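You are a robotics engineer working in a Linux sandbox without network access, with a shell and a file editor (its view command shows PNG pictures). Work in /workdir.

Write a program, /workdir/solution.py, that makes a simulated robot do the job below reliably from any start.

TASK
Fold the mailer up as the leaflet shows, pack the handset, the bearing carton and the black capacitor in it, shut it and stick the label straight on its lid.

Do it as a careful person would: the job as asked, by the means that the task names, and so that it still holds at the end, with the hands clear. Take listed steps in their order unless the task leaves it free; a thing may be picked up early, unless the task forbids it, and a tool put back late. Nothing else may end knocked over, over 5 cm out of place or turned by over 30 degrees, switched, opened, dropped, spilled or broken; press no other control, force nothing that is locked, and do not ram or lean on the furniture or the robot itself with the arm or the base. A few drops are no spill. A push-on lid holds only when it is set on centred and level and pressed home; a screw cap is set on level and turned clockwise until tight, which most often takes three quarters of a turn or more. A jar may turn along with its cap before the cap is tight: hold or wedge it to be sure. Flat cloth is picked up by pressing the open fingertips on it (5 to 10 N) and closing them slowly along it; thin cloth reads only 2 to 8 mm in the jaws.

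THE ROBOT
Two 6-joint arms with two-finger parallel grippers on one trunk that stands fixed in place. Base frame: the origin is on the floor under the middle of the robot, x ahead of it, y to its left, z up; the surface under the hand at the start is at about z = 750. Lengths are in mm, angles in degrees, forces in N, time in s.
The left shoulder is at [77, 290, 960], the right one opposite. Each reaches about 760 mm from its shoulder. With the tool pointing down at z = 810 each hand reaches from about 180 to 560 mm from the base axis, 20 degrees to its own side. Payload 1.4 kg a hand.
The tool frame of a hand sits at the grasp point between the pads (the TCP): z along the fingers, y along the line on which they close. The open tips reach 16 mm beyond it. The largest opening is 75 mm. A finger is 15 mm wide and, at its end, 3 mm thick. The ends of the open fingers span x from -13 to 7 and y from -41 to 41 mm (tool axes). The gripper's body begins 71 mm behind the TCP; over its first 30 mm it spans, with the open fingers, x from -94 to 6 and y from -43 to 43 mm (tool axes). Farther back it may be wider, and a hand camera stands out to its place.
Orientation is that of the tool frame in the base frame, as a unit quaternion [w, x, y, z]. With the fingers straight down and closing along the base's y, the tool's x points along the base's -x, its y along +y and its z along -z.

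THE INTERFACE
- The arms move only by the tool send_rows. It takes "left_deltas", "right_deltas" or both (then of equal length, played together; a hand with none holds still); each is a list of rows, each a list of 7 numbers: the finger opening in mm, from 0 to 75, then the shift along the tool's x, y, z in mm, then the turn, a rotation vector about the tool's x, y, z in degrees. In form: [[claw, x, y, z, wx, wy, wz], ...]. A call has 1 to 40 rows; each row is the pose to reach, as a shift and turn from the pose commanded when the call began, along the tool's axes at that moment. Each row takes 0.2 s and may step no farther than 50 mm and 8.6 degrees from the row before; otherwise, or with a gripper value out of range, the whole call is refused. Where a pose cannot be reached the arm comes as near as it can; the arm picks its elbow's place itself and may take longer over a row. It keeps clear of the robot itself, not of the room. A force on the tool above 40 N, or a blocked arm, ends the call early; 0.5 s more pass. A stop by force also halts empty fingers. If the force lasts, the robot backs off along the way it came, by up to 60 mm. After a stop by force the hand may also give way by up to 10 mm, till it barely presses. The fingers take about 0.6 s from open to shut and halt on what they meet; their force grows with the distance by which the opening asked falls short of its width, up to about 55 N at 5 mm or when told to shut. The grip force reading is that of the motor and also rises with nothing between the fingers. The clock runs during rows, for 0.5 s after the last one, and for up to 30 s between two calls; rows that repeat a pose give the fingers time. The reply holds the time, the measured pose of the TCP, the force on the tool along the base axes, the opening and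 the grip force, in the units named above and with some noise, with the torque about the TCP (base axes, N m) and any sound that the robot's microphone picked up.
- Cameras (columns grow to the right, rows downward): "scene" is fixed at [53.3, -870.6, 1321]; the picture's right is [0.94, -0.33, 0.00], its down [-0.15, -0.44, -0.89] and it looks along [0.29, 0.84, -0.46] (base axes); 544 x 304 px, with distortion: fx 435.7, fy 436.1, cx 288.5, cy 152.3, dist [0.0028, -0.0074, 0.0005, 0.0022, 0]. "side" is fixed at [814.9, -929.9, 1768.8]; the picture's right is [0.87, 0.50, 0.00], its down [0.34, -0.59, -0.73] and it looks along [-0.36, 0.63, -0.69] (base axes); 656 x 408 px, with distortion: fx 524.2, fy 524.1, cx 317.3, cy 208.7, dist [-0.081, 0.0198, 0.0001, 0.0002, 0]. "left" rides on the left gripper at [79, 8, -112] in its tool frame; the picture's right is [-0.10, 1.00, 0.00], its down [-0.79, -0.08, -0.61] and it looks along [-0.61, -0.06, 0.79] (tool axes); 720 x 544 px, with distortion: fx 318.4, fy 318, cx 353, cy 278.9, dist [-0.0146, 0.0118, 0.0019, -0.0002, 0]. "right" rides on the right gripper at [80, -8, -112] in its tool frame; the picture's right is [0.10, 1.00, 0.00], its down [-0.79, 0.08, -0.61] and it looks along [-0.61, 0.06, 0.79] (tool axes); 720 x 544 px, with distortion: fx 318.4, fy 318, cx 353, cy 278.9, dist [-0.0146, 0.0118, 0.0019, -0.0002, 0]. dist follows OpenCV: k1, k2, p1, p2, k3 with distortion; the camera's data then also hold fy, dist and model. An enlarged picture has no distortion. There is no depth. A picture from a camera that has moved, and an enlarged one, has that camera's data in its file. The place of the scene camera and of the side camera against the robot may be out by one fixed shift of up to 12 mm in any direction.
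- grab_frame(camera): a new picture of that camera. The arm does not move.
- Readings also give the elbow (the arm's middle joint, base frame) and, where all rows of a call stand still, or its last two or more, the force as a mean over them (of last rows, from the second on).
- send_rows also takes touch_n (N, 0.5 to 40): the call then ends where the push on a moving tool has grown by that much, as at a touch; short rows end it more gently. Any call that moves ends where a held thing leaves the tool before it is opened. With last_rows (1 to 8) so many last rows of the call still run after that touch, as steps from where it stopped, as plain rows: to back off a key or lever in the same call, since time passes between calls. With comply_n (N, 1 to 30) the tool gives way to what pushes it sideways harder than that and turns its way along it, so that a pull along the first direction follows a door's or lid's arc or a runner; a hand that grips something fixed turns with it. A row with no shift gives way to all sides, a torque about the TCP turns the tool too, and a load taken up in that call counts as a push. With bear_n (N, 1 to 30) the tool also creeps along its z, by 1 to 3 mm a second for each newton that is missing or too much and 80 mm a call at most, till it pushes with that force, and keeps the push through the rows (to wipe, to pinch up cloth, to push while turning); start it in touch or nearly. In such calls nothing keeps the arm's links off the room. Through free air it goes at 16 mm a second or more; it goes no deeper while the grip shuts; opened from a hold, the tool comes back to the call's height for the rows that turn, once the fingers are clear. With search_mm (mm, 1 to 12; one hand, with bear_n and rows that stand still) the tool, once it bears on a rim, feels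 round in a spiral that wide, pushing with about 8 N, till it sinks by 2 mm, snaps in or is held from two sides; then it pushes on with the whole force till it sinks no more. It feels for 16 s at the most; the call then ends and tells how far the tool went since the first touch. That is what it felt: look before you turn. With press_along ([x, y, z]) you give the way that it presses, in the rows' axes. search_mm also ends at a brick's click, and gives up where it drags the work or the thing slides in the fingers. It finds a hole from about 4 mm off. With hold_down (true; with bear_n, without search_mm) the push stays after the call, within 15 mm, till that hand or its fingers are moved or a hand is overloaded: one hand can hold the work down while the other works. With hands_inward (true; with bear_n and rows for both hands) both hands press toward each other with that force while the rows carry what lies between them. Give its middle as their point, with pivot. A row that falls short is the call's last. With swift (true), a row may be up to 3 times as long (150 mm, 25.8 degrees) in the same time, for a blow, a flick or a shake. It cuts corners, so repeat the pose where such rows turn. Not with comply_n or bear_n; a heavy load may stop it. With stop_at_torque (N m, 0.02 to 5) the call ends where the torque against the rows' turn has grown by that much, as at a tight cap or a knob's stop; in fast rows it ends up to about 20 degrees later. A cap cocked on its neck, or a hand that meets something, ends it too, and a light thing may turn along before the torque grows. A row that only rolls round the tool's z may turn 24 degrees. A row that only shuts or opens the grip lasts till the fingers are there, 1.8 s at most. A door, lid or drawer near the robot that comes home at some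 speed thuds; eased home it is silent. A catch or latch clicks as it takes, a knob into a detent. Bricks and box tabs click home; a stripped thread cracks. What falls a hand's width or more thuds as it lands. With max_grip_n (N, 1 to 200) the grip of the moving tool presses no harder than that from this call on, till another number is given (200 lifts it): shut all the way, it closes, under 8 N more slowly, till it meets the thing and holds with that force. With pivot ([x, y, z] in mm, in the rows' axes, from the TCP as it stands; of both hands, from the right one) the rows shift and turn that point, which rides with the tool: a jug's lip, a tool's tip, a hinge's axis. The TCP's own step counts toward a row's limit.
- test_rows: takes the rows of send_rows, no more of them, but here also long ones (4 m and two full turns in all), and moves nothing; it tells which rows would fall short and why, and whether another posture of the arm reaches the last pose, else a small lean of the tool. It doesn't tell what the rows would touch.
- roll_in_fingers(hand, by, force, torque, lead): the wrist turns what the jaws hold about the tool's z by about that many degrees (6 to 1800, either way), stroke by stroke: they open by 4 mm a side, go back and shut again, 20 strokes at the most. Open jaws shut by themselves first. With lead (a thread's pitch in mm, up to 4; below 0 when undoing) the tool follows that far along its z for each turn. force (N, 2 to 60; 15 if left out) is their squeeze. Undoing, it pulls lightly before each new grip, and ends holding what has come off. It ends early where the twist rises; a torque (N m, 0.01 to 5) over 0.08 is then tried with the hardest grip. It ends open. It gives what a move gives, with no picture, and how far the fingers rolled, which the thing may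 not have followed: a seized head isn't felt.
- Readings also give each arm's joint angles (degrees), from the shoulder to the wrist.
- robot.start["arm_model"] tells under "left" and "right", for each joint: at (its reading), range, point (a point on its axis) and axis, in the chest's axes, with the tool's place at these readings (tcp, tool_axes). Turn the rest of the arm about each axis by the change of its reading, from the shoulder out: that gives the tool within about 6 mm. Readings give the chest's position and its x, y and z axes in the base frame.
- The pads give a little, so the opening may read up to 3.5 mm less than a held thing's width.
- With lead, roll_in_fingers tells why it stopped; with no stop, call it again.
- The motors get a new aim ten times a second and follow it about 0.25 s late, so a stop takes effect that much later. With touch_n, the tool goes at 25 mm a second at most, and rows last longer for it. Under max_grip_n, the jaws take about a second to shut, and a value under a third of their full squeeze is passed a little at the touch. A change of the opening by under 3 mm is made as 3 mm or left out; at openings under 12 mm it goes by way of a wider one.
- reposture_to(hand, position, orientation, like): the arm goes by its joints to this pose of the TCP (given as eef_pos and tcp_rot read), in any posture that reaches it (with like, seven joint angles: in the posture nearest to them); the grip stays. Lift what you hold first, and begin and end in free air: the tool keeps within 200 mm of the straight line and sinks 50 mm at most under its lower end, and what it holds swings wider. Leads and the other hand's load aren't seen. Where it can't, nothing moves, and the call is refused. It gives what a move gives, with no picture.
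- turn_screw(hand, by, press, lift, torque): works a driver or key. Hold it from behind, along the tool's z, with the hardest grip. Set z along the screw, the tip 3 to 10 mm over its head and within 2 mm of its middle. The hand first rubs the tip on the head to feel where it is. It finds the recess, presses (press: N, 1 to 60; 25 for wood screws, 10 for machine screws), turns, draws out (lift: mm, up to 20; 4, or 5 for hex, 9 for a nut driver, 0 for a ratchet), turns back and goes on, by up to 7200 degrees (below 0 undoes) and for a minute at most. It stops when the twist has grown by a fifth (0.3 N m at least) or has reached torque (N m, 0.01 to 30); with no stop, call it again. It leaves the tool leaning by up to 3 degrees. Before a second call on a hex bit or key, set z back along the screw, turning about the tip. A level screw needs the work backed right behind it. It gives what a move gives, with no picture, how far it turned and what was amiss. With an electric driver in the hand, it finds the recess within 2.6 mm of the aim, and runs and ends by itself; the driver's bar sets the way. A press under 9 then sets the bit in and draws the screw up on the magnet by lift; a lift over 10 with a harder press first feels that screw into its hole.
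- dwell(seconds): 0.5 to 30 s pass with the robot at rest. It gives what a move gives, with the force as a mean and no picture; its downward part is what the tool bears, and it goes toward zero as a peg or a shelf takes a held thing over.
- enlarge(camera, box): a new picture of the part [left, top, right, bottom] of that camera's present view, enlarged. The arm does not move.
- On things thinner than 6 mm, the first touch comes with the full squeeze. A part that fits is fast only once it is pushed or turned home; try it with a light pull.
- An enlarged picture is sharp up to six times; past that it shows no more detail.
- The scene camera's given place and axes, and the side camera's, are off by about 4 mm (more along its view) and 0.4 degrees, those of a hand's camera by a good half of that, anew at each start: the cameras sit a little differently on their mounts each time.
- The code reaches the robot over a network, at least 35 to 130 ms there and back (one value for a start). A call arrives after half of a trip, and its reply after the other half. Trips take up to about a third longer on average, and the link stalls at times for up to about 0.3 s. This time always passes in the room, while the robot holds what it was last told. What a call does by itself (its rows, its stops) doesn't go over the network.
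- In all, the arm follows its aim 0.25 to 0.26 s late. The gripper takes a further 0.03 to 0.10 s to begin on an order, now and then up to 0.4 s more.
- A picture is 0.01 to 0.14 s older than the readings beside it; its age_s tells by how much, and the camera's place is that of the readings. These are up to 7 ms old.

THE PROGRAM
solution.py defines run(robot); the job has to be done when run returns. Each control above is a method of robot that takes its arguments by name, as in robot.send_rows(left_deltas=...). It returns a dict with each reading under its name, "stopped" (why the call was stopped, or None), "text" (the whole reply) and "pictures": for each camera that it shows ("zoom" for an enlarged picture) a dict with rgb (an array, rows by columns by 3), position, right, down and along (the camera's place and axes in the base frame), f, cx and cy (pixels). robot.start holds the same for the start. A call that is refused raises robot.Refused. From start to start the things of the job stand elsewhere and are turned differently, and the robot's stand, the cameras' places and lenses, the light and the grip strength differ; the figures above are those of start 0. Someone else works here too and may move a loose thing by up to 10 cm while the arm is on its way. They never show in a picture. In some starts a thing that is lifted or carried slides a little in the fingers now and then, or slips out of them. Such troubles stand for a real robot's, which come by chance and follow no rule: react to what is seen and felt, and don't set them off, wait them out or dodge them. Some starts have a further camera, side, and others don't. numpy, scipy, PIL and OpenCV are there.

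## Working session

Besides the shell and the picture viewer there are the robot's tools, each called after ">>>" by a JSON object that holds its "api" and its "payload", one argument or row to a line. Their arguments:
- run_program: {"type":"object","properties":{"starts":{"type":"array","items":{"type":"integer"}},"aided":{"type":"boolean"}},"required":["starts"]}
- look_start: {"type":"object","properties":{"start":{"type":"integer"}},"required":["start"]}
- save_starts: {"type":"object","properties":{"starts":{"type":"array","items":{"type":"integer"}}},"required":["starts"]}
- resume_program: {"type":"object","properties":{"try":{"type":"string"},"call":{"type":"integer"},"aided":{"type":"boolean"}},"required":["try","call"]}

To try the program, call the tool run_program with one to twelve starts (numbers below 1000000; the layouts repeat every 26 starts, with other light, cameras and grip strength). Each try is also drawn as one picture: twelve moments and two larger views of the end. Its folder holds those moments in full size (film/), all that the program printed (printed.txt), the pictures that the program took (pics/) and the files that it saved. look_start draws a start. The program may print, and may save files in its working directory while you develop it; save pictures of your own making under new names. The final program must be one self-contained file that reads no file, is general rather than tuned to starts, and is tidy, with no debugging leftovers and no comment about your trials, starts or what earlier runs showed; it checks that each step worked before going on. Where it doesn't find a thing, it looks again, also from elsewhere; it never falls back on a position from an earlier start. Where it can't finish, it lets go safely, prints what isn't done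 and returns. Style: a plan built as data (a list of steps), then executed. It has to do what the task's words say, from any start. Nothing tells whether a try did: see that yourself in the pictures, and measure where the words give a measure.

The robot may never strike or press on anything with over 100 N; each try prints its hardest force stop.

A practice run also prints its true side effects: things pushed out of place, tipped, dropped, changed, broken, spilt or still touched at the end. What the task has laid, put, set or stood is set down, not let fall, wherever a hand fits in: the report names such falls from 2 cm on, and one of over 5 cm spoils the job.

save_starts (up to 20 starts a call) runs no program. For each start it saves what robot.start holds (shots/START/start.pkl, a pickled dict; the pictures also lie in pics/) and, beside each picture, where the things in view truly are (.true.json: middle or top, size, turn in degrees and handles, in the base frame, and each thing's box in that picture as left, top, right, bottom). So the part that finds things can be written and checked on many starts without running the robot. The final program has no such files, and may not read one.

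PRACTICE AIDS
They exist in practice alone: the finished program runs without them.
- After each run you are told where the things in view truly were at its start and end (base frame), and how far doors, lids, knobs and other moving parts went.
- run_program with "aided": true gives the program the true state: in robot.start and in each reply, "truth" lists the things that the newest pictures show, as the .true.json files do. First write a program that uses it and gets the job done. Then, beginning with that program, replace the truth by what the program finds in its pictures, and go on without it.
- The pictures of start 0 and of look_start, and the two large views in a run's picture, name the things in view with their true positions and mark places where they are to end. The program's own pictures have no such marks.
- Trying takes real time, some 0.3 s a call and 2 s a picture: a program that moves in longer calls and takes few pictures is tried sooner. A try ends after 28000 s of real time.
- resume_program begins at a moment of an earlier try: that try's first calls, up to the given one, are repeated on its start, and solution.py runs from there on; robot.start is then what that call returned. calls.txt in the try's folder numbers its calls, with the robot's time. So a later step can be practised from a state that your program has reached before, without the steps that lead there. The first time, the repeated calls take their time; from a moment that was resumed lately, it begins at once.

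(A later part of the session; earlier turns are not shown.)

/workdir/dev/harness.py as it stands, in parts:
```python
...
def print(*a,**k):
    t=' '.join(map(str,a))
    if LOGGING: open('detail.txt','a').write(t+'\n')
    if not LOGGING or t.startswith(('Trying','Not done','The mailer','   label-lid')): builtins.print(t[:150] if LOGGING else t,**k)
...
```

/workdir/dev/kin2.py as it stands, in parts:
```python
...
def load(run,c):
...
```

```bash
cd /workdir; cat sol/70_skills.py; cat sol/50_cell.py
```

```text
# ---------------------------------------------------------------------------- what a hand can do

FINGER_ENDS = corners((-7.6, 5), (-3, 3), (16,))
PINCH_FORCE = 25
PIN_FORCE = 16
SET_SHARE = 0.59      # so much of a fold stays in the card
SWEEP_LEANS = (15, 30, 45, 57)
CREASE_STIFFNESS = {'front': 5.6, 'back': 5.6, 'lid': 6.0, 'tuck': 2.8, 'wing': 3.0, 'ear': 0.7}    # N mm per degree


def possible(plan, *args):
    """Whether a way to do something can be planned."""
    with suppress(Trouble):
        return bool(plan(*args))


def first_way(plan, options):
    """The plan for the first of these options that has one."""
    for option in options[:-1]:
        with suppress(Trouble):
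            return plan(option)
    return plan(options[-1])


def nearer_first(point):
    return sorted(HANDS, key=lambda hand: -SIGN[hand] * (point[1] + 20))


def leaning(cell, leans, step=30):
    """All ways to hold the tool at these leans, square to the mailer."""
    return [aim(cell.mailer.yaw() + heading, lean, spin) for lean in leans for heading in (range(0, 360, step) if lean else (0,))
            for spin in range(0, 360, step)]


def swivel_costs(rotations, most=35):
    rotations = np.array(rotations)
    apart = np.degrees(np.arccos(((np.einsum('aij,bij->ab', rotations, rotations) - 1) / 2).clip(-1, 1)))
    return np.where(apart <= most, 0.2 * apart, np.inf)


def standing(point, rotation, normal=UP):
    """The pose in which the shut fingertips just touch a surface at a point."""
    T = at(point, rotation)
    return pose(-normal * ((apply(T, FINGER_ENDS) - point) @ normal).min()) @ T


def backed(T, distance):
    return T @ pose((0, 0, -distance))


def raised(T, height):
    return pose(height * UP) @ T


def swept_by(cell, hand, poses, opening=0):
    """Points on a hand in all of these poses."""
    arm = cell.arms[hand]
    return thinned(np.vstack([arm.cloud(arm.readings_for(T), opening) for T in poses]))


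def watch(cell, hand, height=30):
    """Stand back to the hand's own side, its camera on the mailer."""
    target = cell.mailer.point('floor', 10, 30 * SIGN[hand], height)
    cell.travel(hand, cell.vantage(hand, target, 310, heading=cell.mailer.yaw() - 60 * SIGN[hand], lean=36 + height / 5))


def come_down(cell, hand, T, force, height=25, most=5):
    """Set the shut fingertips down at a pose and press with a force."""
    cell.approach(hand, raised(T, height), 0)
    cell.glide(hand, [raised(T, 4)])
    cell.settle(hand, 2, 1)
    cell.glide(hand, [T, T], [ZERO, -force * UP], 40, wait=0.2)
    if cell.miss(hand)[2] > most + 0.3 * force:
        raise Trouble(f'the {hand} hand finds nothing to press on')


def lift_off(cell, hand, height=25):
    T = cell.arms[hand].target()
    cell.glide(hand, [T, raised(T, height)], ZERO, 70)


def pin_pose(cell, hand, points, states=(), leans=(0, 15, 30, 42), toward=UP, without=(), beside=NOTHING):
    """How to press on one of these points, clear of the states to come; the wrist would lie toward a direction."""
    later = thinned(np.vstack([beside] + [cell.obstacles(hand, state, without) for state in (cell.mailer, *states)]))
    options = list(product(points, leaning(cell, leans, 15)))
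    place = lambda option, k: raised(standing(*option), 25 * k)
    penalties = np.array([20 * (1 - unit(R @ WRIST) @ unit(toward)) for _, R in options])
    penalties += np.repeat(range(len(points)), len(options) // len(points))
    return cell.choose(hand, options, place, [later, cell.obstacles(hand, without=without)], penalties=penalties,
                       forces=None if 'other hand' in without else ZERO)[0]


def pinch_poses(cell, hand, panel, spot, states, headings, bends=None, flips=(1, -1), opening=0, without=(), through=()):
    """How to hold a panel by its faces at a spot in each state; the jaws may turn it to any of the bends.

    With an opening, two poses come first: before and around the panel as it is now.
    through names further panels that lie between the fingers.
    """
    options = list(product(headings, flips, bends or [cell.mailer.angles[panel]]))
    grips = [pose((*spot, 0), rz(heading) @ [[0, 0, 1], [flip, 0, 0], [0, flip, 0]]) for heading, flip, _ in options]
    first = 2 * (opening > 0)
    states = [states[0]] * first + list(states)
    scenes = [cell.obstacles(hand, state, without + (panel, *through) * (k >= first)) for k, state in enumerate(states)]
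    place = lambda i, k: backed(states[k].folded({panel: options[i][2]}).poses[panel] @ grips[i], 45 * (k < first - 1))
    change = [[0.2 * abs(a[2] - b[2]) if a[:2] == b[:2] and abs(a[2] - b[2]) < 21 else np.inf for a in options] for b in options]
    return cell.choose(hand, range(len(options)), place, scenes, [opening] * first + [5] * (len(states) - first),
                       np.array(change), np.array([abs(bend - cell.mailer.angles[panel]) / 20 for _, _, bend in options]))


def squeeze(cell, hand, force=PINCH_FORCE):
    cell.grip(hand, 0, force, 1.2)
    if not cell.pinches(hand):
        raise Trouble(f'the {hand} fingers miss the card')


def pinch(cell, hand, grip, opening=30):
    cell.approach(hand, backed(grip, 45), opening)
    cell.glide(hand, [grip])
    cell.settle(hand, 2, 1)
    squeeze(cell, hand)


def holding(cell, hand, panel, measured=False):
    """Gives, for a state of the mailer, the pose of the hand that holds this panel."""
    arm = cell.arms[hand]
    grip = inv(cell.mailer.poses[panel]) @ (arm.tool() if measured else arm.target())
    return lambda state: state.poses[panel] @ grip


def let_go(cell, hand, opening=30, distance=45):
    cell.grip(hand, opening)
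    cell.glide(hand, [backed(cell.arms[hand].target(), distance)], ZERO, 90)


def push_through(cell, hand, poses, forces, speed=60, most=10):
    """Follow poses against the expected forces; what the fingertips fall short of one adds to the push."""
    extra = 0.0
    for k, (T, force) in enumerate(zip(poses, forces)):
        way, last = unit(force), k == len(poses) - 1
        for _ in range(2 + last):
            cell.glide(hand, [T], force + extra * way, speed)
            extra = np.clip(extra + 0.9 * cell.push_force(hand, way), -np.linalg.norm(force), most)
            if abs(cell.miss(hand) @ way) < (2 if last else 6):
                break
        if np.linalg.norm(cell.miss(hand)) > HELD_UP:
            raise Trouble(f'the {hand} hand is held up by something')


def insist(cell, hand, T, force, speed, **options):
    """Go on to a pose though what is between the fingers gives way."""
    for _ in range(5):
        with suppress(Slip):
            return cell.glide(hand, [T], force, speed, **options)
    raise Trouble(f'the {hand} hand does not get on')


def sprung_back(angle):
    """Where a crease comes to rest after it was held at an angle."""
    return max(0.0, min(SET_SHARE * angle, angle - 24))


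def overfold(angle):
    return angle / SET_SHARE


@lru_cache(maxsize=None)
def finger_cloud():
    """Points along the edges of the shut fingers."""
    edges = [(x, s * thick, 16 - height) for height, width, thick in FINGER for x in (5, 5 - width) for s in (1, -1)]
    return np.vstack([spaced(a, b, 4) for a, b in zip(edges, edges[4:])])


def behind(mailer, panel, spot, rotation):
    """The shut fingers, their tips under a spot, just touching a panel's outer face; the tips' gap; the lever of the touch."""
    frame, (_, point, axis, outline) = mailer.poses[panel], PANELS[panel]
    T = at(mailer.point(panel, *spot), rotation)
    fingers = apply(inv(frame) @ T, finger_cloud())
    fingers = fingers[inside(outline, fingers)]
    depth = fingers[:, 2].max()
    touch = fingers[fingers[:, 2] > depth - 1].mean(0) * (1, 1, 0)
    return pose(-(depth + CARD / 2) * frame[:3, 2]) @ T, depth, np.linalg.norm(np.cross(touch - point, axis))


def sweep_poses(cell, hand, panel, spot, states, forces, rotations=None, ending=None, beside=NOTHING):
    """How to come in behind a panel and push it through the states, at one spot or at one for each.

    Two poses of approach come first.
    """
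    rotations = rotations or leaning(cell, SWEEP_LEANS)
    spots = np.broadcast_to(spot, (len(states), 2))[[0, 0, *range(len(states))]]
    states = [states[0], states[0], *states]
    scenes = [np.vstack([cell.obstacles(hand, state, (panel,) * (k > 1)), beside]) for k, state in enumerate(states)]
    touches = [[behind(state, panel, spot, R) for R in rotations] for state, spot in zip(states[2:], spots[2:])]
    touches = touches[:1] * 2 + touches
    depths, levers = np.array([[touch[1:] for touch in row] for row in touches]).transpose(2, 0, 1)

    def place(i, k):
        T = touches[k][i][0]
        height = lambda T: apply(T, FINGER_ENDS)[:, 2].min() - BOARD_Z
        if k > 1:
            return T if height(T) > 4 else None
        T = pose(-8 * states[k].poses[panel][:3, 2]) @ T
        return backed(raised(T, max(0, 3 - height(T))), 40 * (k == 0))

    wanted = np.array([[0.85 * lever_of(panel, spot)] for spot in spots])
    penalties = np.where(depths < 32, depths / 2 + (wanted - levers).clip(0, None) ** 2 / 8, np.inf)
    if ending is not None:
        penalties[-1] += swivel_costs([ending, *rotations])[0, 1:]
    return cell.choose(hand, range(len(rotations)), place, scenes, change=swivel_costs(rotations), penalties=penalties,
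                       forces=[ZERO, ZERO, *forces], steady=3)


def stages(mailer, crease, end, step=20):
    """The states on the way to a crease's angle."""
    return [mailer.folded({crease: angle}) for angle in spaced(mailer.angles[crease], end, step)]


def crease_moment(crease, angle, rest):
    """The moment in N mm that holds a crease at an angle, if it would rest at another."""
    return CREASE_STIFFNESS[crease.split()[-1]] * (angle - max(rest, sprung_back(angle)))


def lever_of(panel, spot):
    _, point, axis, _ = PANELS[panel]
    return np.linalg.norm(np.cross((*spot, 0) - point, axis))


def push_forces(states, panel, spot):
    """The forces with which a fingertip pushes a panel; it lifts as little as its friction allows."""
    forces = []
    for state in states:
        normal = state.poses[panel][:3, 2]
        way = unit(normal * (1, 1, 0.4 if normal[2] > 0 else 1))
        moment = crease_moment(panel, state.angles[panel], states[0].angles[panel])
        forces.append(way / (way @ normal) * moment / lever_of(panel, spot))
    return np.array(forces)


def sweep(cell, hand, panel, track, end, rest, **manner):
    """Push a panel over to an angle, hold it there and let it spring back to about its rest.

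    On the way the fingertips slide along a track of spots on the panel; they return at its last one.
    """
    states = stages(cell.mailer, panel, end)
    angles = [state.angles[panel] for state in states]
    spots = np.array([np.interp(angles, np.linspace(0, end, len(track)), along) for along in zip(*track)]).T
    forces = push_forces(states, panel, spots[-1])
    poses = sweep_poses(cell, hand, panel, spots, states, forces, **manner)
    cell.travel(hand, poses[0], 0)
    cell.glide(hand, poses[1:3])
    push_through(cell, hand, poses[3:], forces[1:], most=2.5 + np.linalg.norm(forces[-1]))
    cell.mailer = states[-1]
    snap(cell, 'pushed', ()); tipinfo(cell, hand)
    cell.wait(4)
    before = states[0].folded({panel: states[0].angles[panel] - 12})
    back = [pose(state.point(panel, *spots[-1]) - state.point(panel, *there)) @ T
            for T, state, there in zip(poses[1:], [before, *states], [spots[0], *spots]) if state.angles[panel] > rest - 38][::-1]
    cell.glide(hand, back[1:] + [backed(back[-1], 40)], ZERO, 90)
    cell.mailer = cell.mailer.folded({panel: rest})


def fold_over(cell, hand, panel, track, wanted, least, doubts, height=30, **manner):
    """Fold a panel over, harder each time, till it is seen to stay beyond the least angle; the other hand holds the mailer.

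    doubts names other creases that may move.
    """
    for more in (0, 6, 12, None):
        if cell.mailer.angles[panel] > least:
            return
        if 'back' in lineage(panel) and cell.mailer.angles['back'] < UPRIGHT - 8:
            raise Trouble('the back wall has sunk')
        if more is not None:
            sweep(cell, hand, panel, track, overfold(wanted) + more, wanted, **manner)
            watch(cell, hand, height)
            cell.look(HANDS, doubts | {panel: 14}, HELD_DOWN)
            report(cell, 'swept')
    raise Trouble(f'the {panel} does not stay folded')
# ---------------------------------------------------------------------------- moving and looking

STAND = corners((-50, 172), (-430, 430), (812, 858))
SHELF = block_cloud((120, 172), (-430, 430), (812, 858), 16)    # the stand's front
MAST = np.array([30.0, 0.0])
SIGHT = unit((-0.35, 0, 0.94))      # the hand camera's clear line of sight, in the tool frame
FLAT_ON_BOARD = (8, 8, 0.3, 0.2, 0.2, 3)
HELD_DOWN = (4, 4, 0.5, 0.5, 0.5, 2.5)
RANDOM = np.random.default_rng(0)
HELD_UP = 18                        # fingertips that fall so far short have met something unforeseen


class Cell:
    """The robot, and what it knows of the things before it."""

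    def __init__(self, robot):
        self.robot = robot
        self.arms = {hand: Arm(hand) for hand in HANDS}
        self.mailer = None
        self.items = {}
        self.label = None
        self.label_grip = None          # how the right hand holds the label, while it does
        self.labelled = False
        self.edge = None
        self.end = 400.0                # the board reaches at least this far to the left
        self.unseen = block_cloud((200, 700), (-600, 500), (LABEL_Z, LABEL_Z), 25)
        self.fixed = {name: picture for name, picture in robot.start['pictures'].items() if name not in HANDS}
        self.corrections = {}
        self.clicks = 0
        self.clicked = set()            # the sides on which tabs were heard to click into the floor
        self.working = 'left'           # the hand that moved last
        self.note(robot.start)
        for hand, arm in self.arms.items():
            arm.command, arm.goal = read_pose(robot.start, hand), arm.joints
            arm.mount = inv(arm.command) @ camera_pose(robot.start['pictures'][hand])

    def note(self, reply):
        self.clicks += str(reply.get('heard')).count('click')
        for hand, arm in self.arms.items():
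            if hand + '_eef_pos' in reply:
                arm.joints = inverse(hand, read_pose(reply, hand))
                arm.width = reply[hand + '_gripper_width']
                arm.force = np.array(reply[hand + '_ft_force'])
        return reply

    # -- room

    def obstacles(self, hand, mailer=None, without=()):
        """Points on everything that this hand must keep clear of."""
        clouds = [(mailer or self.mailer).cloud(without), self.unseen]
        if 'other hand' not in without:
            clouds.append(self.arms[OTHER[hand]].cloud())
        for name, T in self.items.items():
            if name not in without:
                length, width, height = ITEMS[name][0]
< truncated lines 333-400 >
...e steady first ones. With the
        forces that the fingertips will push with, the robot is asked whether it can do so beside the other arm.
        """
        costs = np.array(np.broadcast_to(penalties, (len(scenes), len(options))), float)
        other = NOTHING if forces is None else self.arms[OTHER[hand]].sent_cloud()
        pushes = np.broadcast_to(ZERO if forces is None else forces, (len(scenes), 3))
        poses = {}
        for _ in range(25):
            total, choices = np.zeros(len(options)), []
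            for k, (points, jaws) in enumerate(zip(scenes, np.broadcast_to(opening, len(scenes)))):
                if change is None or k < steady:
                    choices.append(range(len(options)))
                else:
                    ways = total[:, None] + change
                    choices.append(ways.argmin(0))
                    total = ways.min(0)
                for i in np.flatnonzero(np.isfinite(total + costs[k])):
                    if (k, i) not in poses:
                        T = poses[k, i] = place(options[i], k)
                        costs[k, i] += np.inf if T is None else self.cost(hand, T, points, jaws, pushes[k], other)
                total += costs[k]
            if not np.isfinite(total.min()):
                break
            picks = [total.argmin()]
            for choice in choices[:0:-1]:
                picks.insert(0, choice[picks[0]])
            chosen = [poses[pick] for pick in enumerate(picks)]
            refused = None if forces is None else self.refusal(hand, chosen, pushes)
            if refused is None:
                return chosen
            for (k, i), T in poses.items():
                if k == refused and T is not None and np.linalg.norm(apply(T, WRIST) - apply(chosen[k], WRIST)) < 30:
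                    costs[k, i] = np.inf
        raise Trouble(f'the {hand} hand has no room for its work')

    def route(self, hand, goal, points, wanted=12, tries=700):
        """A path of joint readings from where the arm was sent last to a goal, round the obstacles.

        From the little room that there may be at either end, it must widen at a rate.
        """
        arm = self.arms[hand]
        start = arm.goal
        room = lambda q: self.room(hand, q, points)
        ends = [(apply(arm.tool(q), TIP), min(wanted, room(q) - 1)) for q in (start, goal)]

        def free(a, b, rate):
            count = int(max(abs(b - a) * (1, 1, 0.8, 0.6, 0.4, 0.25)) / 1.2) + 1
            for k in sorted(range(1, count + 1), key=lambda k: -(k & -k)):
                q = a + (b - a) * k / count
                tip = apply(arm.tool(q), TIP)
                if room(q) < min([wanted] + [least + rate * np.linalg.norm(tip - end) for end, least in ends]):
                    return False
            return True

        if free(start, goal, 0.1):
            return [goal]
        trees = [[[start]], [[goal]]]
        for attempt in range(tries):
            grown, facing = trees[attempt % 2], trees[1 - attempt % 2]
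            branch = grown[RANDOM.integers(len(grown)) if attempt > 20 else 0]
            rate, spread, stride = max(0.025, 15 / (150 + attempt)), min(4 + attempt / 10, 12), RANDOM.uniform(0.2, 1)
            T = arm.tool(branch[-1])
            outward = unit(UP - T[:3, 2] + (0, 0.4 * SIGN[hand], 0))
            shift = stride * (outward * RANDOM.uniform(20, 150) + RANDOM.normal(0, 4 * spread, 3))
            q = arm.readings_for(pose(shift) @ T @ pose(rotation=turn(stride * RANDOM.normal(0, spread, 3))))
            if joint_margin(q) > 3 and free(branch[-1], q, rate):
                grown.append(branch + [q])
                for far in sorted(facing, key=lambda path: len(path) * 20 + abs(path[-1] - q).sum())[:3]:
                    if free(q, far[-1], rate):
                        path = grown[-1] + far[::-1]
                        return (path[::-1] if attempt % 2 else path)[1:]
        raise Trouble(f'the {hand} hand finds no way to {np.round(arm.tool(goal)[:3, 3])}')

    # -- motion

    def commands_for(self, hand, path, speed):
        """The poses to command along a path of (joint readings, lead), and the time at each."""
        arm = self.arms[hand]
        poses = [arm.command]
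        for point in path:
            length, angle = gap(forward(hand, arm.goal), forward(hand, point[0]))
            for q, lead in np.linspace((arm.goal, arm.lead), point, int(max(length / 12, angle / 3)) + 2)[1:]:
                arm.heading = np.where(abs(q - arm.goal) > 0.05, np.sign(q - arm.goal), arm.heading)
                arm.goal, arm.lead = q, lead
                poses.append(forward(hand, within_range(q + lead + 0.7 * FRICTION * arm.heading)))
        gaps = np.array([gap(a, b) for a, b in zip(poses, poses[1:])])
        return poses, np.r_[0, np.cumsum(np.maximum(gaps[:, 0] / speed, gaps[:, 1] / min(speed / 2, 40)) + 1e-6)]

    def drive(self, paths, speed=60, wait=0, opening=None, **options):
        """Send hands together along paths of joint readings, at a speed in mm/s; the jaws go evenly to an opening."""
        self.working = next(iter(paths))
        before = {hand: (arm.lead, arm.opening) for hand, arm in self.arms.items()}
        commands = {hand: self.commands_for(hand, path, speed) for hand, path in paths.items()}
        strides = np.ones(int(np.ceil(max(clock[-1] for _, clock in commands.values()) / 0.2)) + (speed > 80))
        strides[[0, -1]] = 0.5 if speed > 80 else 1
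        progress = np.r_[np.cumsum(strides) / strides.sum(), np.ones(round(wait / 0.2))]
        rows, jaws, count = {}, {}, len(progress)
        for hand, (poses, clock) in commands.items():
            places = np.interp(progress * clock[-1], clock, np.arange(len(poses)))
            rows[hand] = [blend(poses[k], poses[k + 1], p - k) for p in places for k in [min(int(p), len(poses) - 2)]]
            arm = self.arms[hand]
            jaws[hand] = np.interp(progress, (0, 1), (arm.opening, arm.opening if opening is None else opening))
            arm.opening = jaws[hand][-1]
        first = 0
        while first < count:
            last = min([count, first + 40] + [k for hand, poses in rows.items() for k in range(first, count)
                                              if gap(self.arms[hand].command, poses[k])[1] > 165])
            deltas = {hand + '_deltas': list(map(self.arms[hand].row_to, poses[first:last], jaws[hand][first:last]))
                      for hand, poses in rows.items()}
            verdict = self.robot.test_rows(**deltas)['text']
            if 'every row' not in verdict:
                for hand in rows:
                    arm = self.arms[hand]
                    arm.lead, arm.opening = before[hand]
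                    arm.goal = inverse(hand, arm.command) - arm.lead
                raise OutOfReach(verdict[:300])
            reply = self.note(self.robot.send_rows(**deltas, **options))
            for hand, poses in rows.items():
                self.arms[hand].command = poses[last - 1]
                self.arms[hand].adrift |= f'{hand} hand out of reach' in reply['text']
            first = last
            if reply['stopped']:
                for hand, arm in self.arms.items():
                    arm.command, arm.goal, arm.lead = read_pose(reply, hand), arm.joints, np.zeros(6)
                raise (Slip if 'held thing' in reply['stopped'] else Trouble)(reply['stopped'])
        return reply

    def path_through(self, hand, poses, forces=None):
        """Straight lines through true poses; the command leads by what makes the fingertips push with the forces."""
        arm = self.arms[hand]
        path, last, lead = [], arm.target(), arm.lead
        for k, T in enumerate(poses):
            before = lead
            if forces is not None:
                lead = arm.lead_for(T, np.broadcast_to(forces, (len(poses), 3))[k])
            length, angle = gap(last, T)
            shares = np.linspace(0, 1, int(max(length / 15, angle / 5)) + 2)[1:]
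            path += [(arm.readings_for(blend(last, T, share)), before + share * (lead - before)) for share in shares]
            last = T
        return path

    def glide(self, hand, poses, forces=None, speed=60, wait=0, **options):
        """Go in straight lines; where the robot will not lead the hand as far as the forces ask, push less."""
        for share in (1, 0.8, 0.6) if np.any(forces) else ():
            with suppress(OutOfReach):
                return self.drive({hand: self.path_through(hand, poses, share * np.array(forces))}, speed, wait, **options)
        least = None if forces is None else 0.4 * np.array(forces)
        return self.drive({hand: self.path_through(hand, poses, least)}, speed, wait, **options)

    def wait(self, seconds):
        self.note(self.robot.dwell(seconds=seconds))

    def miss(self, hand):
        """From where the fingertips are to where they were sent."""
        arm = self.arms[hand]
        return apply(arm.target(), TIP) - arm.tip()

    def settle(self, hand, within=1.0, tries=2):
        """Command beyond the goal by what the soft joints fall short."""
        arm = self.arms[hand]
        for _ in range(tries):
            miss = np.linalg.norm(self.miss(hand))
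            if miss < within:
                break
            if miss > HELD_UP:
                raise Trouble(f'the {hand} hand is held up by something')
            self.drive({hand: [(arm.goal, arm.lead + arm.goal - arm.joints)]})

    def push_force(self, hand, direction):
        """The force along a direction that it takes to make up what the fingertips fall short."""
        torques = joint_torques(hand, self.arms[hand].goal, direction)
        return self.miss(hand) @ direction / (1000 * (torques ** 2 / STIFFNESS).sum())

    def grip(self, hand, opening, force=200, wait=0.6):
        arm = self.arms[hand]
        arm.opening = opening
        self.drive({hand: [(arm.goal, arm.lead)]}, wait=wait, max_grip_n=force)
        return arm.width

    def travel(self, hand, T, opening=None, speed=200, without=()):
        """Go through free air to a pose; the fingers take their opening on the way."""
        arm = self.arms[hand]
        final = arm.opening if opening is None else opening
        widest = max(arm.opening, final)
        for wanted in (12, 20, 28):
            try:
                arm.opening = widest
                path = self.route(hand, arm.readings_for(T), self.obstacles(hand, without=without), wanted)
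                arm.opening = final
                self.drive({hand: [(q, np.zeros(6)) for q in path]}, speed)
                break
            except OutOfReach:
                if wanted == 28:
                    raise
        if arm.adrift:
            arm.command, arm.adrift = forward(hand, arm.joints + FRICTION * arm.heading), False
            self.drive({hand: [(arm.goal, arm.lead)]})

    def touches(self, hand, within=14):
        tip = apply(self.arms[hand].target(), TIP)
        return np.linalg.norm(self.mailer.cloud() - tip, axis=1).min() < within

    def pinches(self, hand):
        return self.arms[hand].opening == 0 and self.arms[hand].width > 0.6

    def approach(self, hand, T, opening=None, **options):
        """Go up to the mailer and, unless the other hand holds it, make sure that it is still there."""
        self.travel(hand, T, opening, **options)
        if not self.touches(OTHER[hand]):
            believed = self.mailer
            self.look([hand], floor_doubt=(10, 10, 0.3, 0.2, 0.2, 4))
            if np.greater(gap(believed.floor, self.mailer.floor), (9, 5)).any():
                raise Trouble('the mailer has moved')
            self.mailer = believed

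    # -- sight

    def view(self, camera):
        """A new picture with the robot left out of it; a fixed camera is enlarged on the mailer."""
        if camera in HANDS:
            picture = self.note(self.robot.grab_frame(camera=camera))['pictures'][camera]
            strain = abs(self.arms[camera].lead).max()      # a hand that presses is bent more than its readings tell
            view = View(picture, self.arms[camera].camera(), (1 + 0.4 * strain, 0.2 + 0.1 * strain))
        else:
            whole = View(self.fixed[camera])
            pixels = whole.project(self.mailer.cloud())
            half = whole.size * min(0.5, ((np.ptp(pixels, axis=0) / 2 + 22) / whole.size).max())
            middle = ((pixels.min(0) + pixels.max(0)) / 2).clip(half, whole.size - half)
            box = [float(v) for v in (*(middle - half), *(middle + half))]
            picture = self.note(self.robot.enlarge(camera=camera, box=box))['pictures']['zoom']
            view = View(picture, self.corrections.get(camera, np.eye(4)) @ camera_pose(picture), (1.0, 0.08))
            view.hide([STAND] if self.label is None else [STAND, apply(self.label, corners(*FEEDER))])
        for hand, arm in self.arms.items():
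            frames = arm.frames(arm.joints)
            view.hide([apply(frames[-1], part) for part in arm.shape(arm.width).parts])
            if hand != camera:
                joints = [F[:3, 3] for F in frames[:5]] + [link_spheres(frames)[0]]
                ball = corners((-36, 36), (-36, 36), (-36, 36))
                view.hide([np.vstack([ball + a, ball + b]) for a, b in zip(joints[1:], joints[2:])])
        return view

    def vantage(self, hand, target, distance=260, heading=None, lean=20, mailer=None, beside=NOTHING):
        """The nearest pose from which a hand's camera looks at a target, leaning about so."""
        arm = self.arms[hand]
        points = np.vstack([self.obstacles(hand, mailer), beside])
        wish = aim(-40 * SIGN[hand] if heading is None else heading, lean, 0)[:, 2]
        options = []
        for h, l, s in product(range(-180, 180, 30), (0, 15, 30, 45, 60), range(-180, 180, 30)):
            R = aim(h, l, s)
            off = np.degrees(np.arccos(min(1, R @ SIGHT @ wish)))
            if off < 35 and (l or not h):
                for far in (distance, distance + 50):
                    q = arm.readings_for(at(target - far * R @ SIGHT, R, arm.mount[:3, 3]))
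                    options.append((2 * off + 0.4 * (far - distance) + 0.5 * abs(q - arm.goal).max(), q))
        for _, q in sorted(options, key=lambda option: option[0]):
            if joint_margin(q) > 4 and self.room(hand, q, points) > 22:
                return arm.tool(q)
        raise Trouble(f'the {hand} hand cannot look at {np.round(target)}')

    def look(self, cameras, angle_doubt=None, floor_doubt=FLAT_ON_BOARD):
        """Measure the mailer anew; angle_doubt names the creases that may have moved."""
        views = [self.view(camera) for camera in (*cameras, *self.corrections)]
        believed = self.mailer.level() if floor_doubt[2] <= 1 else self.mailer
        mailer, share = track_mailer(views, believed, floor_doubt, angle_doubt or {})
        if share < 0.35:
            raise Trouble('the mailer is not where it should be')
        self.mailer = mailer
```

```bash
cd /workdir; cat > dev/e42.py <<'EOF'
import pickle,glob,re,numpy as np,os
np.set_printoptions(precision=1,suppress=True,linewidth=200)
for d in sorted(glob.glob('runs/*'))[::-1]:
    if not os.path.exists(d+'/detail.txt') or not os.path.exists(d+'/log.pkl'): continue
    if int(d.split('/')[1][:3])<87: continue
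    t=open(d+'/detail.txt').read()
    a=re.search(r'== \d+ bend_front_wall +\(call (\d+)\)',t); b=re.search(r'== \d+ carry_blank +\(call (\d+)\)',t)
    if not a: continue
    a=int(a.group(1)); b=int(b.group(1)) if b else a+12
    L=[(n,r) for n,r in pickle.load(open(d+'/log.pkl','rb')) if a<n<=b]
    print(d[5:],' | '.join('%.0f'%np.linalg.norm(r['right_ft_force']) for n,r in L),'   ',[np.array(r['right_ft_force']) for n,r in L][3:5], np.array(L[3][1]['right_joint angles']) if len(L)>3 else '')
EOF
python3 dev/e42.py
```

```text
106_start389 1 | 4 | 3 | 20 | 20 | 20 | 1 | 2     [array([-2.2, -3.2, 19.9]), array([-2. , -3.8, 19.3])] [ 54.3  37.1   0.  107.3   6.9  92.3  -5.7]
106_start386 1 | 3 | 2 | 22 | 2     [array([-4.2, -3.5, 21. ]), array([-1.5, -0.3,  1.4])] [ 47.9  43.    0.   96.4  13.6  87.7 -16.2]
106_start379 1 | 2 | 3 | 2 | 19 | 18 | 19 | 1 | 2     [array([-0.6, -0.8,  1.6]), array([-0.6,  0.4, 19. ])] [ 62.3  35.4   0.  105.3  26.1 100.2 -31.1]
106_start376 1 | 2 | 2 | 17 | 17 | 16 | 3 | 1     [array([-0.3,  0.4, 17.1]), array([-1.4, -0.3, 17.2])] [ 44.    8.2   0.  148.2   5.1  93.9 -36.1]
106_start373 0 | 2 | 3 | 5 | 20 | 19 | 19 | 3 | 1     [array([-2.4, -3.3,  3.1]), array([-0.2,  0.5, 19.8])] [ 52.7  50.5   0.   76.   38.7  92.4 -38.3]
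106_start371 1 | 1 | 2 | 2 | 18 | 19 | 17 | 3 | 2     [array([-0.1, -0.2,  1.9]), array([-0.5,  0.3, 18.3])] [ 56.6  26.4   0.  120.   17.9 102.8 -34. ]
106_start309 1 | 1 | 3 | 19 | 19 | 18 | 3 | 1     [array([-1. , -0.5, 18.9]), array([-1.3,  0. , 18.8])] [ 67.2  40.2   0.   98.1  27.2 100.2 -20.8]
106_start300 2 | 3 | 2 | 5 | 22 | 22 | 20 | 2 | 2     [array([-0.6, -3.4,  3.3]), array([-2.7, -4.4, 21.1])] [ 54.2  36.9   0.  105.4   9.6  91.9 -10.9]
102_start386 1 | 6 | 2 | 4 | 18 | 19 | 19 | 1 | 1     [array([-2.2, -2.5,  1.4]), array([-1. ,  0. , 17.9])] [ 50.2  52.5   0.   73.3  42.1  87.6 -43.5]
102_start383 2 | 3 | 3 | 3 | 23 | 22 | 22 | 2 | 2     [array([-1. , -1.3,  3. ]), array([-2.5, -1.5, 23.3])] [ 46.6  23.    0.  128.9  -3.2  88.7 -17.6]
102_start382 2 | 4 | 1 | 5 | 18 | 18 | 16 | 2 | 2     [array([-1.5, -4.2,  2.9]), array([-1.4,  0.2, 17.5])] [ 67.3  42.7   0.   92.2  33.   99.3 -32.4]
102_start374 1 | 1 | 1 | 20 | 19 | 21 | 2 | 1     [array([-1.2, -0.3, 19.5]), array([-2.5,  0.4, 19.3])] [ 50.8  25.7   0.  123.3  15.9  97.6 -40.6]
102_start368 2 | 2 | 3 | 2 | 21 | 20 | 20 | 1 | 2     [array([-0.2, -1.8,  1.1]), array([-1.6, -2.9, 21. ])] [ 55.5  35.3   0.  107.2   7.   93.3  -4.7]
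102_start366 1 | 1 | 1 | 4 | 21 | 21 | 20 | 2 | 1     [array([-1.6, -3.4,  1.5]), array([-1.4, -4.3, 20.5])] [58.9 44.1  0.  92.  15.4 95.6 -7.3]
102_start323 1 | 3 | 3 | 4 | 17 | 17 | 17 | 2 | 1     [array([-0.3, -1.9,  3.3]), array([-0.2, -0.2, 17.1])] [ 66.7  52.9   0.   71.8  41.7  99.  -13.2]
102_start309 1 | 2 | 1 | 2 | 17 | 19 | 17 | 2 | 1     [array([ 0.6, -0.2,  2.3]), array([-1.5,  0.1, 17.4])] [ 66.7  39.8   0.   96.6  29.  100.3 -21.3]
102_start306 1 | 1 | 2 | 4 | 19 | 20 | 19 | 4 | 2     [array([-1.6, -2.2,  3.4]), array([-1.1, -0.9, 18.6])] [ 56.3  21.5   0.  128.8  14.6 101.1 -41.5]
102_start300 2 | 4 | 2 | 5 | 23 | 21 | 22 | 2 | 2     [array([-2.2, -3.4,  2.3]), array([-2.7, -3.8, 22.3])] [ 54.4  37.    0.  105.4   9.5  92.4  -9.8]
094_start300 1 | 3 | 1 | 2 | 20 | 22 | 21 | 2 | 1     [array([0.5, 1.1, 2. ]), array([-2.5, -3.7, 19.9])] [ 54.5  36.7   0.  105.8   9.1  92.  -10.5]
```

```bash
cd /workdir; cat sol/82_pack.py; cat sol/20_arm.py
```

```text
# ---------------------------------------------------------------------------- packing

# Where an item is set down in the box, and the y to which it is then slid: by the walls the open hand has no room.
PLACES = {'bearing carton': (-5, -14, -46), 'black capacitor': (-4, 17, 49), 'handset': (1, 5, 5)}
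ITEM_GRIP = 11
OVER_WALL, OVER_ITEMS = 85, 32
UNDER_LID = (30, 36)      # the leans with which the hand clears the upright lid


def footprint(name, T):
    length, width, _ = ITEMS[name][0]
    return apply(T, block_cloud((-length / 2, length / 2), (-width / 2, width / 2), (0, 0), 8))


def plan_transfer(cell, name, start, place, lift, leans=range(-30, 41, 6)):
    """The left hand's poses above and at an item's start, and above and at its place."""
    (length, width, _), _ = ITEMS[name]
    turns = [pose(rotation=rz(angle)) for angle in range(0, 360, 90 if length == width else 180)]
    grips = list(product(leans, (0, -length / 8, length / 8)))
    options = [(start @ turn_ @ grip, place @ pose(rotation=rz(flip)) @ grip)
               for lean, shift in grips for grip in [standing((shift, 0, 4), aim(0, lean, 0))]
               for turn_, flip in product(turns, (0, 180))]
    penalties = np.repeat([abs(lean) / 20 + abs(shift) / 4 for lean, shift in grips], len(options) // len(grips))
    return cell.choose('left', options, lambda option, k: raised(option[k // 2], lift * (1 - k % 2)),
                       [cell.obstacles('left', without=(name,))] * 4, [width + 30, width + 30, width, width + 4], penalties=penalties)


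def find_again(cell, name):
    """Look for an item from where the hand is, and else from above its surroundings."""
    views = [cell.view('left')]
    if not (track_item(cell, name, views) or spot_item(cell, name, views)):
        spots = cell.items[name][:2, 3] + [(0, 0), (60, 80), (0, -100), (-60, 100), (100, 0)]
        if not any(track_item(cell, name, views[-1:]) or spot_item(cell, name, views) for views in views_from_above(cell, 'left', spots)):
            raise Trouble(f'the {name} is not to be seen')


def set_down(cell, T):
    cell.glide('left', [raised(T, 24)])
    cell.settle('left')
    cell.glide('left', [raised(T, -3)], speed=30, wait=0.2)
    if cell.miss('left')[2] < -12:
        raise Trouble('the item does not get down to its place')


def home_in(cell, name, place, lift):
    """Bring the open hand close over an item, looking at it on the way; gives the poses of its transfer."""
    for _ in range(5):
        start = cell.items[name]
        poses = plan_transfer(cell, name, start, place, lift)
        follow = lambda T: cell.items[name] @ inv(start) @ T
        for height in (OVER_WALL, OVER_ITEMS):
            cell.travel('left', raised(follow(poses[1]), height), ITEMS[name][0][1] + 26)
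            find_again(cell, name)
            if max(gap(start, cell.items[name])) > 12:
                break
        else:
            return *map(follow, poses[:2]), *poses[2:]
    raise Trouble(f'the {name} does not stay where it is seen')


def transfer(cell, name, place, lift):
    """Pick an item up and set it down in a place."""
    arm, size = cell.arms['left'], ITEMS[name][0]
    park(cell, 'right')
    poses = home_in(cell, name, place, lift)
    cell.travel('left', raised(poses[1], OVER_ITEMS))
    cell.glide('left', [raised(poses[1], 3)])
    cell.settle('left')
    cell.glide('left', [poses[1]])
    if abs(cell.grip('left', 0, ITEM_GRIP, 1.6) - size[1] + 1) > 4:
        raise Trouble(f'the {name} is not in the fingers')
    snap(cell, 'gripped', ('left',)); tipinfo(cell, 'left')
    arm.carries(solid_of(size, cell.items[name]))
    try:
        cell.glide('left', [raised(poses[1], OVER_ITEMS)], ZERO, 100)
        (cell.approach if lift == OVER_WALL else cell.travel)('left', poses[2], speed=140, without=(name,))
        cell.settle('left', 2, 1)
        set_down(cell, poses[3])
        cell.items[name] = place
    except Trouble:
        if arm.width > size[1] - 6:
            cell.travel('left', raised(poses[1], OVER_ITEMS), speed=140, without=(name,))
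            set_down(cell, poses[1])
        raise
    finally:
        arm.load = ()
    snap(cell, 'set down', ('left',)); tipinfo(cell, 'left')
    cell.grip('left', size[1] + 6)
    cell.glide('left', [raised(poses[3], OVER_WALL)], ZERO, 90)


def set_aside(cell, name, beside=NOTHING):
    """Take an item to a free place on the board, where it lies well for packing."""
    things = cKDTree(np.vstack([cell.obstacles('left', without=(name, 'other hand')), beside])[:, :2])
    places = [pose((x, y, BOARD_Z), rz(yaw)) for x, y, yaw in product(range(260, 561, 15), range(100, 501, 15), range(0, 180, 30))]

    def cost(T):
        points = footprint(name, T)[:, :2]
        room = min(things.query(points)[0].min(), 15 + min(points[:, 0].min() - cell.edge, cell.end - points[:, 1].max()), 38)
        return abs(T[:2, 3] - (410, 300)).sum() / 20 + abs(yaw_of(T) - 90) / 10 - room if room > 20 else np.inf

    for place in sorted((T for T in places if cost(T) < np.inf), key=cost)[:60]:
        if possible(plan_transfer, cell, name, place, place, OVER_WALL, UNDER_LID[1:]) \
                and possible(plan_transfer, cell, name, cell.items[name], place, OVER_ITEMS):
            transfer(cell, name, place, OVER_ITEMS)
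            cell.grip('left', ITEMS[name][0][1] + 26)
            return find_again(cell, name)
    raise Trouble(f'there is no free place for the {name}')


def work_area(cell):
    """Where the blank is to be tipped and folded, and where the open lid would hinder the hand from picking."""
    floor = cell.mailer.floor
    if not ready_to_tip(cell, floor):
        floor = lying(cell.edge + 97, floor[1, 3], -11)
    x, y, _ = packing_place(cell)
    floors = (floor, drawn_in(cell) @ pose((12, 6, 0)) @ floor, lying(*work_place(cell)))
    return np.vstack([Mailer(T).cloud() for T in floors] + [block_cloud((x - 30, x + 160), (y, y + 195), (BOARD_Z, BOARD_Z), 12)])


def in_the_way(cell):
    area = cKDTree(work_area(cell)[:, :2])
    return [name for name, T in cell.items.items() if area.query(footprint(name, T)[:, :2])[0].min() < 15]


def clear_space(cell):
    for name in in_the_way(cell):
        set_aside(cell, name, work_area(cell))


def in_box_frame(cell, name):
    return apply(inv(cell.mailer.floor), footprint(name, cell.items[name]))[:, :2]


def packed(cell, name):
    """Whether an item was last seen on the box's floor, clear of where the lid's flaps go in."""
    return (abs(in_box_frame(cell, name)).max(0) < (60, 79)).all()


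def still_to_slide(cell, name):
    _, first, last = PLACES[name]
    return np.sign(last - first) * (last - in_box_frame(cell, name)[:, 1].mean()) > 5


def look_into_box(cell, name):
    middle = cell.mailer.point('floor', 0, 0, CARD / 2)
    cell.travel('left', cell.vantage('left', middle, 260, heading=cell.mailer.yaw(), lean=10), 75)
    views = [cell.view('left')]
    floor = partial(covers, cell.mailer.floor, (112, 160), margin=0)
    if not (track_item(cell, name, views) or spot_item(cell, name, views, floor, middle[2])):
        find_again(cell, name)
        raise Trouble(f'the {name} is not in the box')
    print('   seen', apply(inv(cell.mailer.floor), cell.items[name][:3, 3]))


def put_in(cell, name):
    """Set an item down in the box; one that lies awkwardly is first turned on the board."""
    if not packed(cell, name):
        place = cell.mailer.floor @ pose((*PLACES[name][:2], CARD / 2))
        if not possible(plan_transfer, cell, name, cell.items[name], place, OVER_WALL):
            set_aside(cell, name)
        transfer(cell, name, place, OVER_WALL)
        look_into_box(cell, name)


def slide_over(cell, name):
    """Push an item toward its side wall with the shut fingertips."""
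    goal = PLACES[name][2]
    s = np.sign(goal)
    for _ in range(3):
        points = in_box_frame(cell, name)
        (x, y), side = points.mean(0), s * (s * points[:, 1]).min()
        if not still_to_slide(cell, name):
            return
        tips = [cell.mailer.point('floor', x + 3, at_y, 5) for at_y in (side - 13 * s, side + goal - y - 4 * s)]
        rotations = [aim(cell.mailer.yaw(), lean, 0) for lean in range(18, 43, 6)]
        above, beside, pushed = cell.choose('left', rotations, lambda R, k: raised(standing(tips[k // 2], R), OVER_WALL * (k == 0)),
                                            [cell.obstacles('left', without=(name,))] * 3)
        cell.travel('left', above, 0)
        cell.glide('left', [raised(beside, 22)])
        cell.settle('left', 2, 1)
        cell.glide('left', [beside, pushed], speed=40)
        cell.settle('left', 2, 1)
        cell.glide('left', [beside, above], ZERO, 90)
        cell.items[name] = pose((goal - y) * cell.mailer.floor[:3, 1]) @ cell.items[name]
        look_into_box(cell, name)
# ---------------------------------------------------------------------------- the arms' build

HANDS = ('left', 'right')
SIGN = {'left': 1, 'right': -1}
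OTHER = {'left': 'right', 'right': 'left'}
JOINT_RANGE = np.array([[-148, 173], [-88, 118], [22, 167], [-88, 88], [2, 178], [-118, 118]], float)
STIFFNESS = np.array([80, 80, 80, 30, 15, 10.0])           # N m per radian
FRICTION = np.array([0.2, 0.75, 0.52, 0.34, 0.34, 0.32])   # degrees by which a joint trails
SAG = np.array([0, 0.04, 0.12, 0.4, 0.3, 0.2])             # degrees per N m that no reading shows
MASSES = ((1.47, (0, 0, 132)), (0.98, (125, 0, 55)), (0.47, (0, 0, -40)), (0.4, (0, 0, -20)), (0.7, (-40, 0, -100)))
TIP = np.array([-1.0, 0.0, 14.0])
WRIST = np.array([-44, 0, -166.3])
FINGER = ((0, 12.6, 3), (40, 43, 8), (53, 53, 13), (71, 99, 21), (87, 99, 25))   # height, width, thickness


def link_frames(hand, q):
    """Frames of the turret, upper arm, forearm, wrist link, roll motor and tool."""
    s = SIGN[hand]
    turret = pose((60, 300 * s, 960), rz(-s * q[0]))
    upper = turret @ pose((20, 0, 0), ry(q[1]))
    fore = upper @ pose((0, 0, 264), ry(q[2] - 90))
    wrist = fore @ pose((245, 0, 60), ry(q[3] - 90))
    motor = wrist @ pose((0, 0, -74), rx(s * (q[4] - 90)))
    tool = motor @ pose(rotation=rz(s * q[5])) @ pose((-44, 0, -166.3), DOWN)
    return turret, upper, fore, wrist, motor, tool


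def forward(hand, q):
    return link_frames(hand, q)[-1]


def inverse(hand, T):
    """Joint angles for a tool pose; the elbow is stretched where the pose is too far away."""
    s = SIGN[hand]
    w = apply(T, WRIST) - (60, 300 * s, 960)
    yaw = np.degrees(np.arctan2(w[1], w[0]))
    M = rz(-yaw) @ T[:3, :3] @ DOWN
    pitch = np.arctan2(M[0, 2], M[2, 2])
    side = np.degrees(np.arcsin(min(1, max(-1, -M[1, 2]))))
    roll = np.degrees(np.arctan2(M[1, 0], M[1, 1]))
    r = np.hypot(w[0], w[1]) - 20 + 74 * np.sin(pitch)
    z = w[2] + 74 * np.cos(pitch)
    fore = np.hypot(245, 60)
    c = min(1, max(-1, (r * r + z * z - 264 ** 2 - fore ** 2) / (2 * 264 * fore)))
    bend = np.arccos(c)
    q2 = np.degrees(np.arctan2(r, z) - np.arctan2(fore * np.sin(bend), 264 + fore * c))
    q3 = np.degrees(bend + np.arctan2(60, 245))
    return np.array([-s * yaw, q2, q3, 180 + np.degrees(pitch) - q2 - q3, 90 + s * side, s * roll])


def within_range(q):
    return q.clip(JOINT_RANGE[:, 0] + 0.5, JOINT_RANGE[:, 1] - 0.5)


def read_pose(reading, hand):
    w, x, y, z = reading[hand + '_tcp_rot']
    return pose(reading[hand + '_eef_pos'], Rotation.from_quat([x, y, z, w]).as_matrix())


def at(point, rotation, tip=TIP):
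    """The tool pose that has the fingertips at a point."""
    return pose(np.asarray(point, float) - rotation @ tip, rotation)


def joint_margin(q):
    return min((q - JOINT_RANGE[:, 0]).min(), (JOINT_RANGE[:, 1] - q).min())


def joint_axes(hand, frames):
    """Direction of, and a point on, each joint's axis."""
    turret, upper, fore, wrist, motor, _ = frames
    s = SIGN[hand]
    axes = [-s * UP, upper[:3, 1], fore[:3, 1], wrist[:3, 1], s * motor[:3, 0], s * motor[:3, 2]]
    return np.array(axes), np.array([F[:3, 3] for F in (turret, upper, fore, wrist, motor, motor)])


def joint_torques(hand, q, force):
    """What each joint must give, in N m, for the fingertips to push with a force."""
    frames = link_frames(hand, q)
    axes, origins = joint_axes(hand, frames)
    return (np.cross(apply(frames[-1], TIP) - origins, force) * axes).sum(1) / 1000


def sag(hand, q):
    """How far the arm's own weight bends each joint."""
    frames = link_frames(hand, q)
    axes, origins = joint_axes(hand, frames)
    mass = np.array([0] + [m for m, _ in MASSES])
    centres = np.array([(0, 0, 0)] + [apply(F, c) for F, (_, c) in zip(frames[1:], MASSES)])
    arms = np.triu(np.ones((6, 6))) * mass
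    levers = arms @ centres - arms.sum(1)[:, None] * origins
    return SAG * 9.81e-3 * (levers[:, 0] * axes[:, 1] - levers[:, 1] * axes[:, 0])


class Shape:
    """A union of convex parts."""

    def __init__(self, parts):
        hulls = [np.unique(ConvexHull(part).equations.round(4), axis=0) for part in parts]
        self.parts = parts
        self.planes = np.vstack(hulls).astype(np.float32)
        self.starts = np.cumsum([0] + [len(hull) for hull in hulls[:-1]])
        self.vertices = np.vstack(parts)
        self.bounds = self.vertices.min(0) - 30, self.vertices.max(0) + 30
        self.cloud = np.unique(np.vstack([
            spaced(part[i], part[j], 14) for part in parts for face in ConvexHull(part).simplices
            for i, j in zip(face, np.roll(face, 1))]) // 9 * 9 + 4.5, axis=0)

    def distances(self, points):
        beyond = self.planes[:, :3] @ points.T.astype(np.float32) + self.planes[:, 3:]
        return np.maximum.reduceat(beyond, self.starts).min(0)

    def clearance(self, T, points, grant=lambda local: 0):
        """How far the shape, at a pose, is from the nearest point, up to 30 mm."""
        local = apply(inv(T), points)
        local = local[((local > self.bounds[0]) & (local < self.bounds[1])).all(1)]
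        return (self.distances(local) + grant(local)).min(initial=30)


@lru_cache(maxsize=None)
def hand_shape(opening, load):
    """The gripper with its camera and the corners of what it carries, in the tool frame."""
    parts = [np.array(load)] if load else []
    for s in (1, -1):
        cuts = [corners((5 - width, 5), (s * opening / 2, s * (opening / 2 + thick)), (16 - height,))
                for height, width, thick in FINGER]
        parts += [np.vstack(pair) for pair in zip(cuts, cuts[1:])]
        parts.append(corners((35 * s - 44, 49 * s - 44), (s * opening / 2, s * (opening / 2 - 44)), (-60, -71)))
    ring = [rz(a) @ (33, 0, 0) for a in range(0, 360, 45)]
    parts.append(corners((-94, 6), (-46, 46), (-71, -101)))
    parts.append(np.array([p + (-44, 0, z) for p in ring for z in (-101, -196)]))
    parts.append(corners((-15, 70), (-10, 10), (-104, -120)))
    parts.append(corners((62, 99), (-22, 22), (-93, -131)))
    return Shape(parts)


def link_spheres(frames):
    """Centres of spheres of 40 mm radius that cover the wrist with its motor, and the forearm."""
    fore, wrist, motor = (F[:3, 3] for F in frames[2:5])
    return np.vstack([apply(frames[3], [(74, 0, -74), (42, 0, -74)]), np.linspace(motor, wrist, 3), np.linspace(wrist, fore, 7)[1:]])


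def link_clearance(spheres, points):
    near = points[((points > spheres.min(0) - 70) & (points < spheres.max(0) + 70)).all(1)]
    return np.linalg.norm(near[:, None] - spheres, axis=2).min(initial=70) - 40


def arm_cloud(frames, shape):
    shell = corners((-23, 23), (-23, 23), (-23, 23))
    return np.vstack([apply(frames[-1], shape.cloud)] + [shell + centre for centre in link_spheres(frames)])


class Arm:
    """One arm: how its readings err, what it was told and where it is."""

    def __init__(self, hand):
        self.hand = hand
        self.errors = np.zeros(17)      # joint zeros, foot shift, foot tilt, camera shift, camera turn
        self.mount = np.eye(4)
        self.joints = np.zeros(6)
        self.command = np.eye(4)
        self.adrift = False             # the robot fell short of a row and took another pose for the command
        self.goal = np.zeros(6)
        self.lead = np.zeros(6)
        self.heading = np.zeros(6)
        self.opening = 75.0
        self.width = 75.0
        self.force = np.zeros(3)
        self.load = ()

    def foot(self):
        tilt = rx(self.errors[9]) @ ry(self.errors[10])
        return pose(self.errors[6:9]) @ about((60, 300 * SIGN[self.hand], 900), tilt)

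    def frames(self, q):
        """True link frames at these readings."""
        foot = self.foot()
        return [foot @ F for F in link_frames(self.hand, q + self.errors[:6] + sag(self.hand, q))]

    def tool(self, q=None):
        return self.frames(self.joints if q is None else q)[-1]

    def target(self):
        return self.tool(self.goal)

    def tip(self):
        return apply(self.tool(), TIP)

    def camera(self, q=None):
        return self.tool(q) @ pose(self.errors[11:14]) @ self.mount @ pose(rotation=turn(self.errors[14:17]))

    def readings_for(self, T):
        """The joint readings at which the tool truly has this pose."""
        q = inverse(self.hand, inv(self.foot()) @ T) - self.errors[:6]
        return q - sag(self.hand, q)

    def lead_for(self, T, force):
        """How far the joints must be sent beyond a pose for the fingertips to push with a force."""
        return np.degrees(joint_torques(self.hand, self.readings_for(T), force) / STIFFNESS)

    def row_to(self, T, opening):
        step = inv(self.command) @ T
        return [float(v) for v in (opening, *step[:3, 3], *turn_vector(step[:3, :3]))]

    def shape(self, opening=None):
        return hand_shape(int(np.ceil((self.opening if opening is None else opening) / 5) * 5), self.load)

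    def carries(self, points):
        self.load = tuple(map(tuple, apply(inv(self.target()), points)))

    def cloud(self, q=None, opening=None):
        return arm_cloud(self.frames(self.joints if q is None else q), self.shape(opening))

    def sent_cloud(self):
        """Points on the arm where it is commanded to be: that is what the robot keeps the other arm clear of."""
        return arm_cloud(link_frames(self.hand, self.goal + self.lead), self.shape())
```

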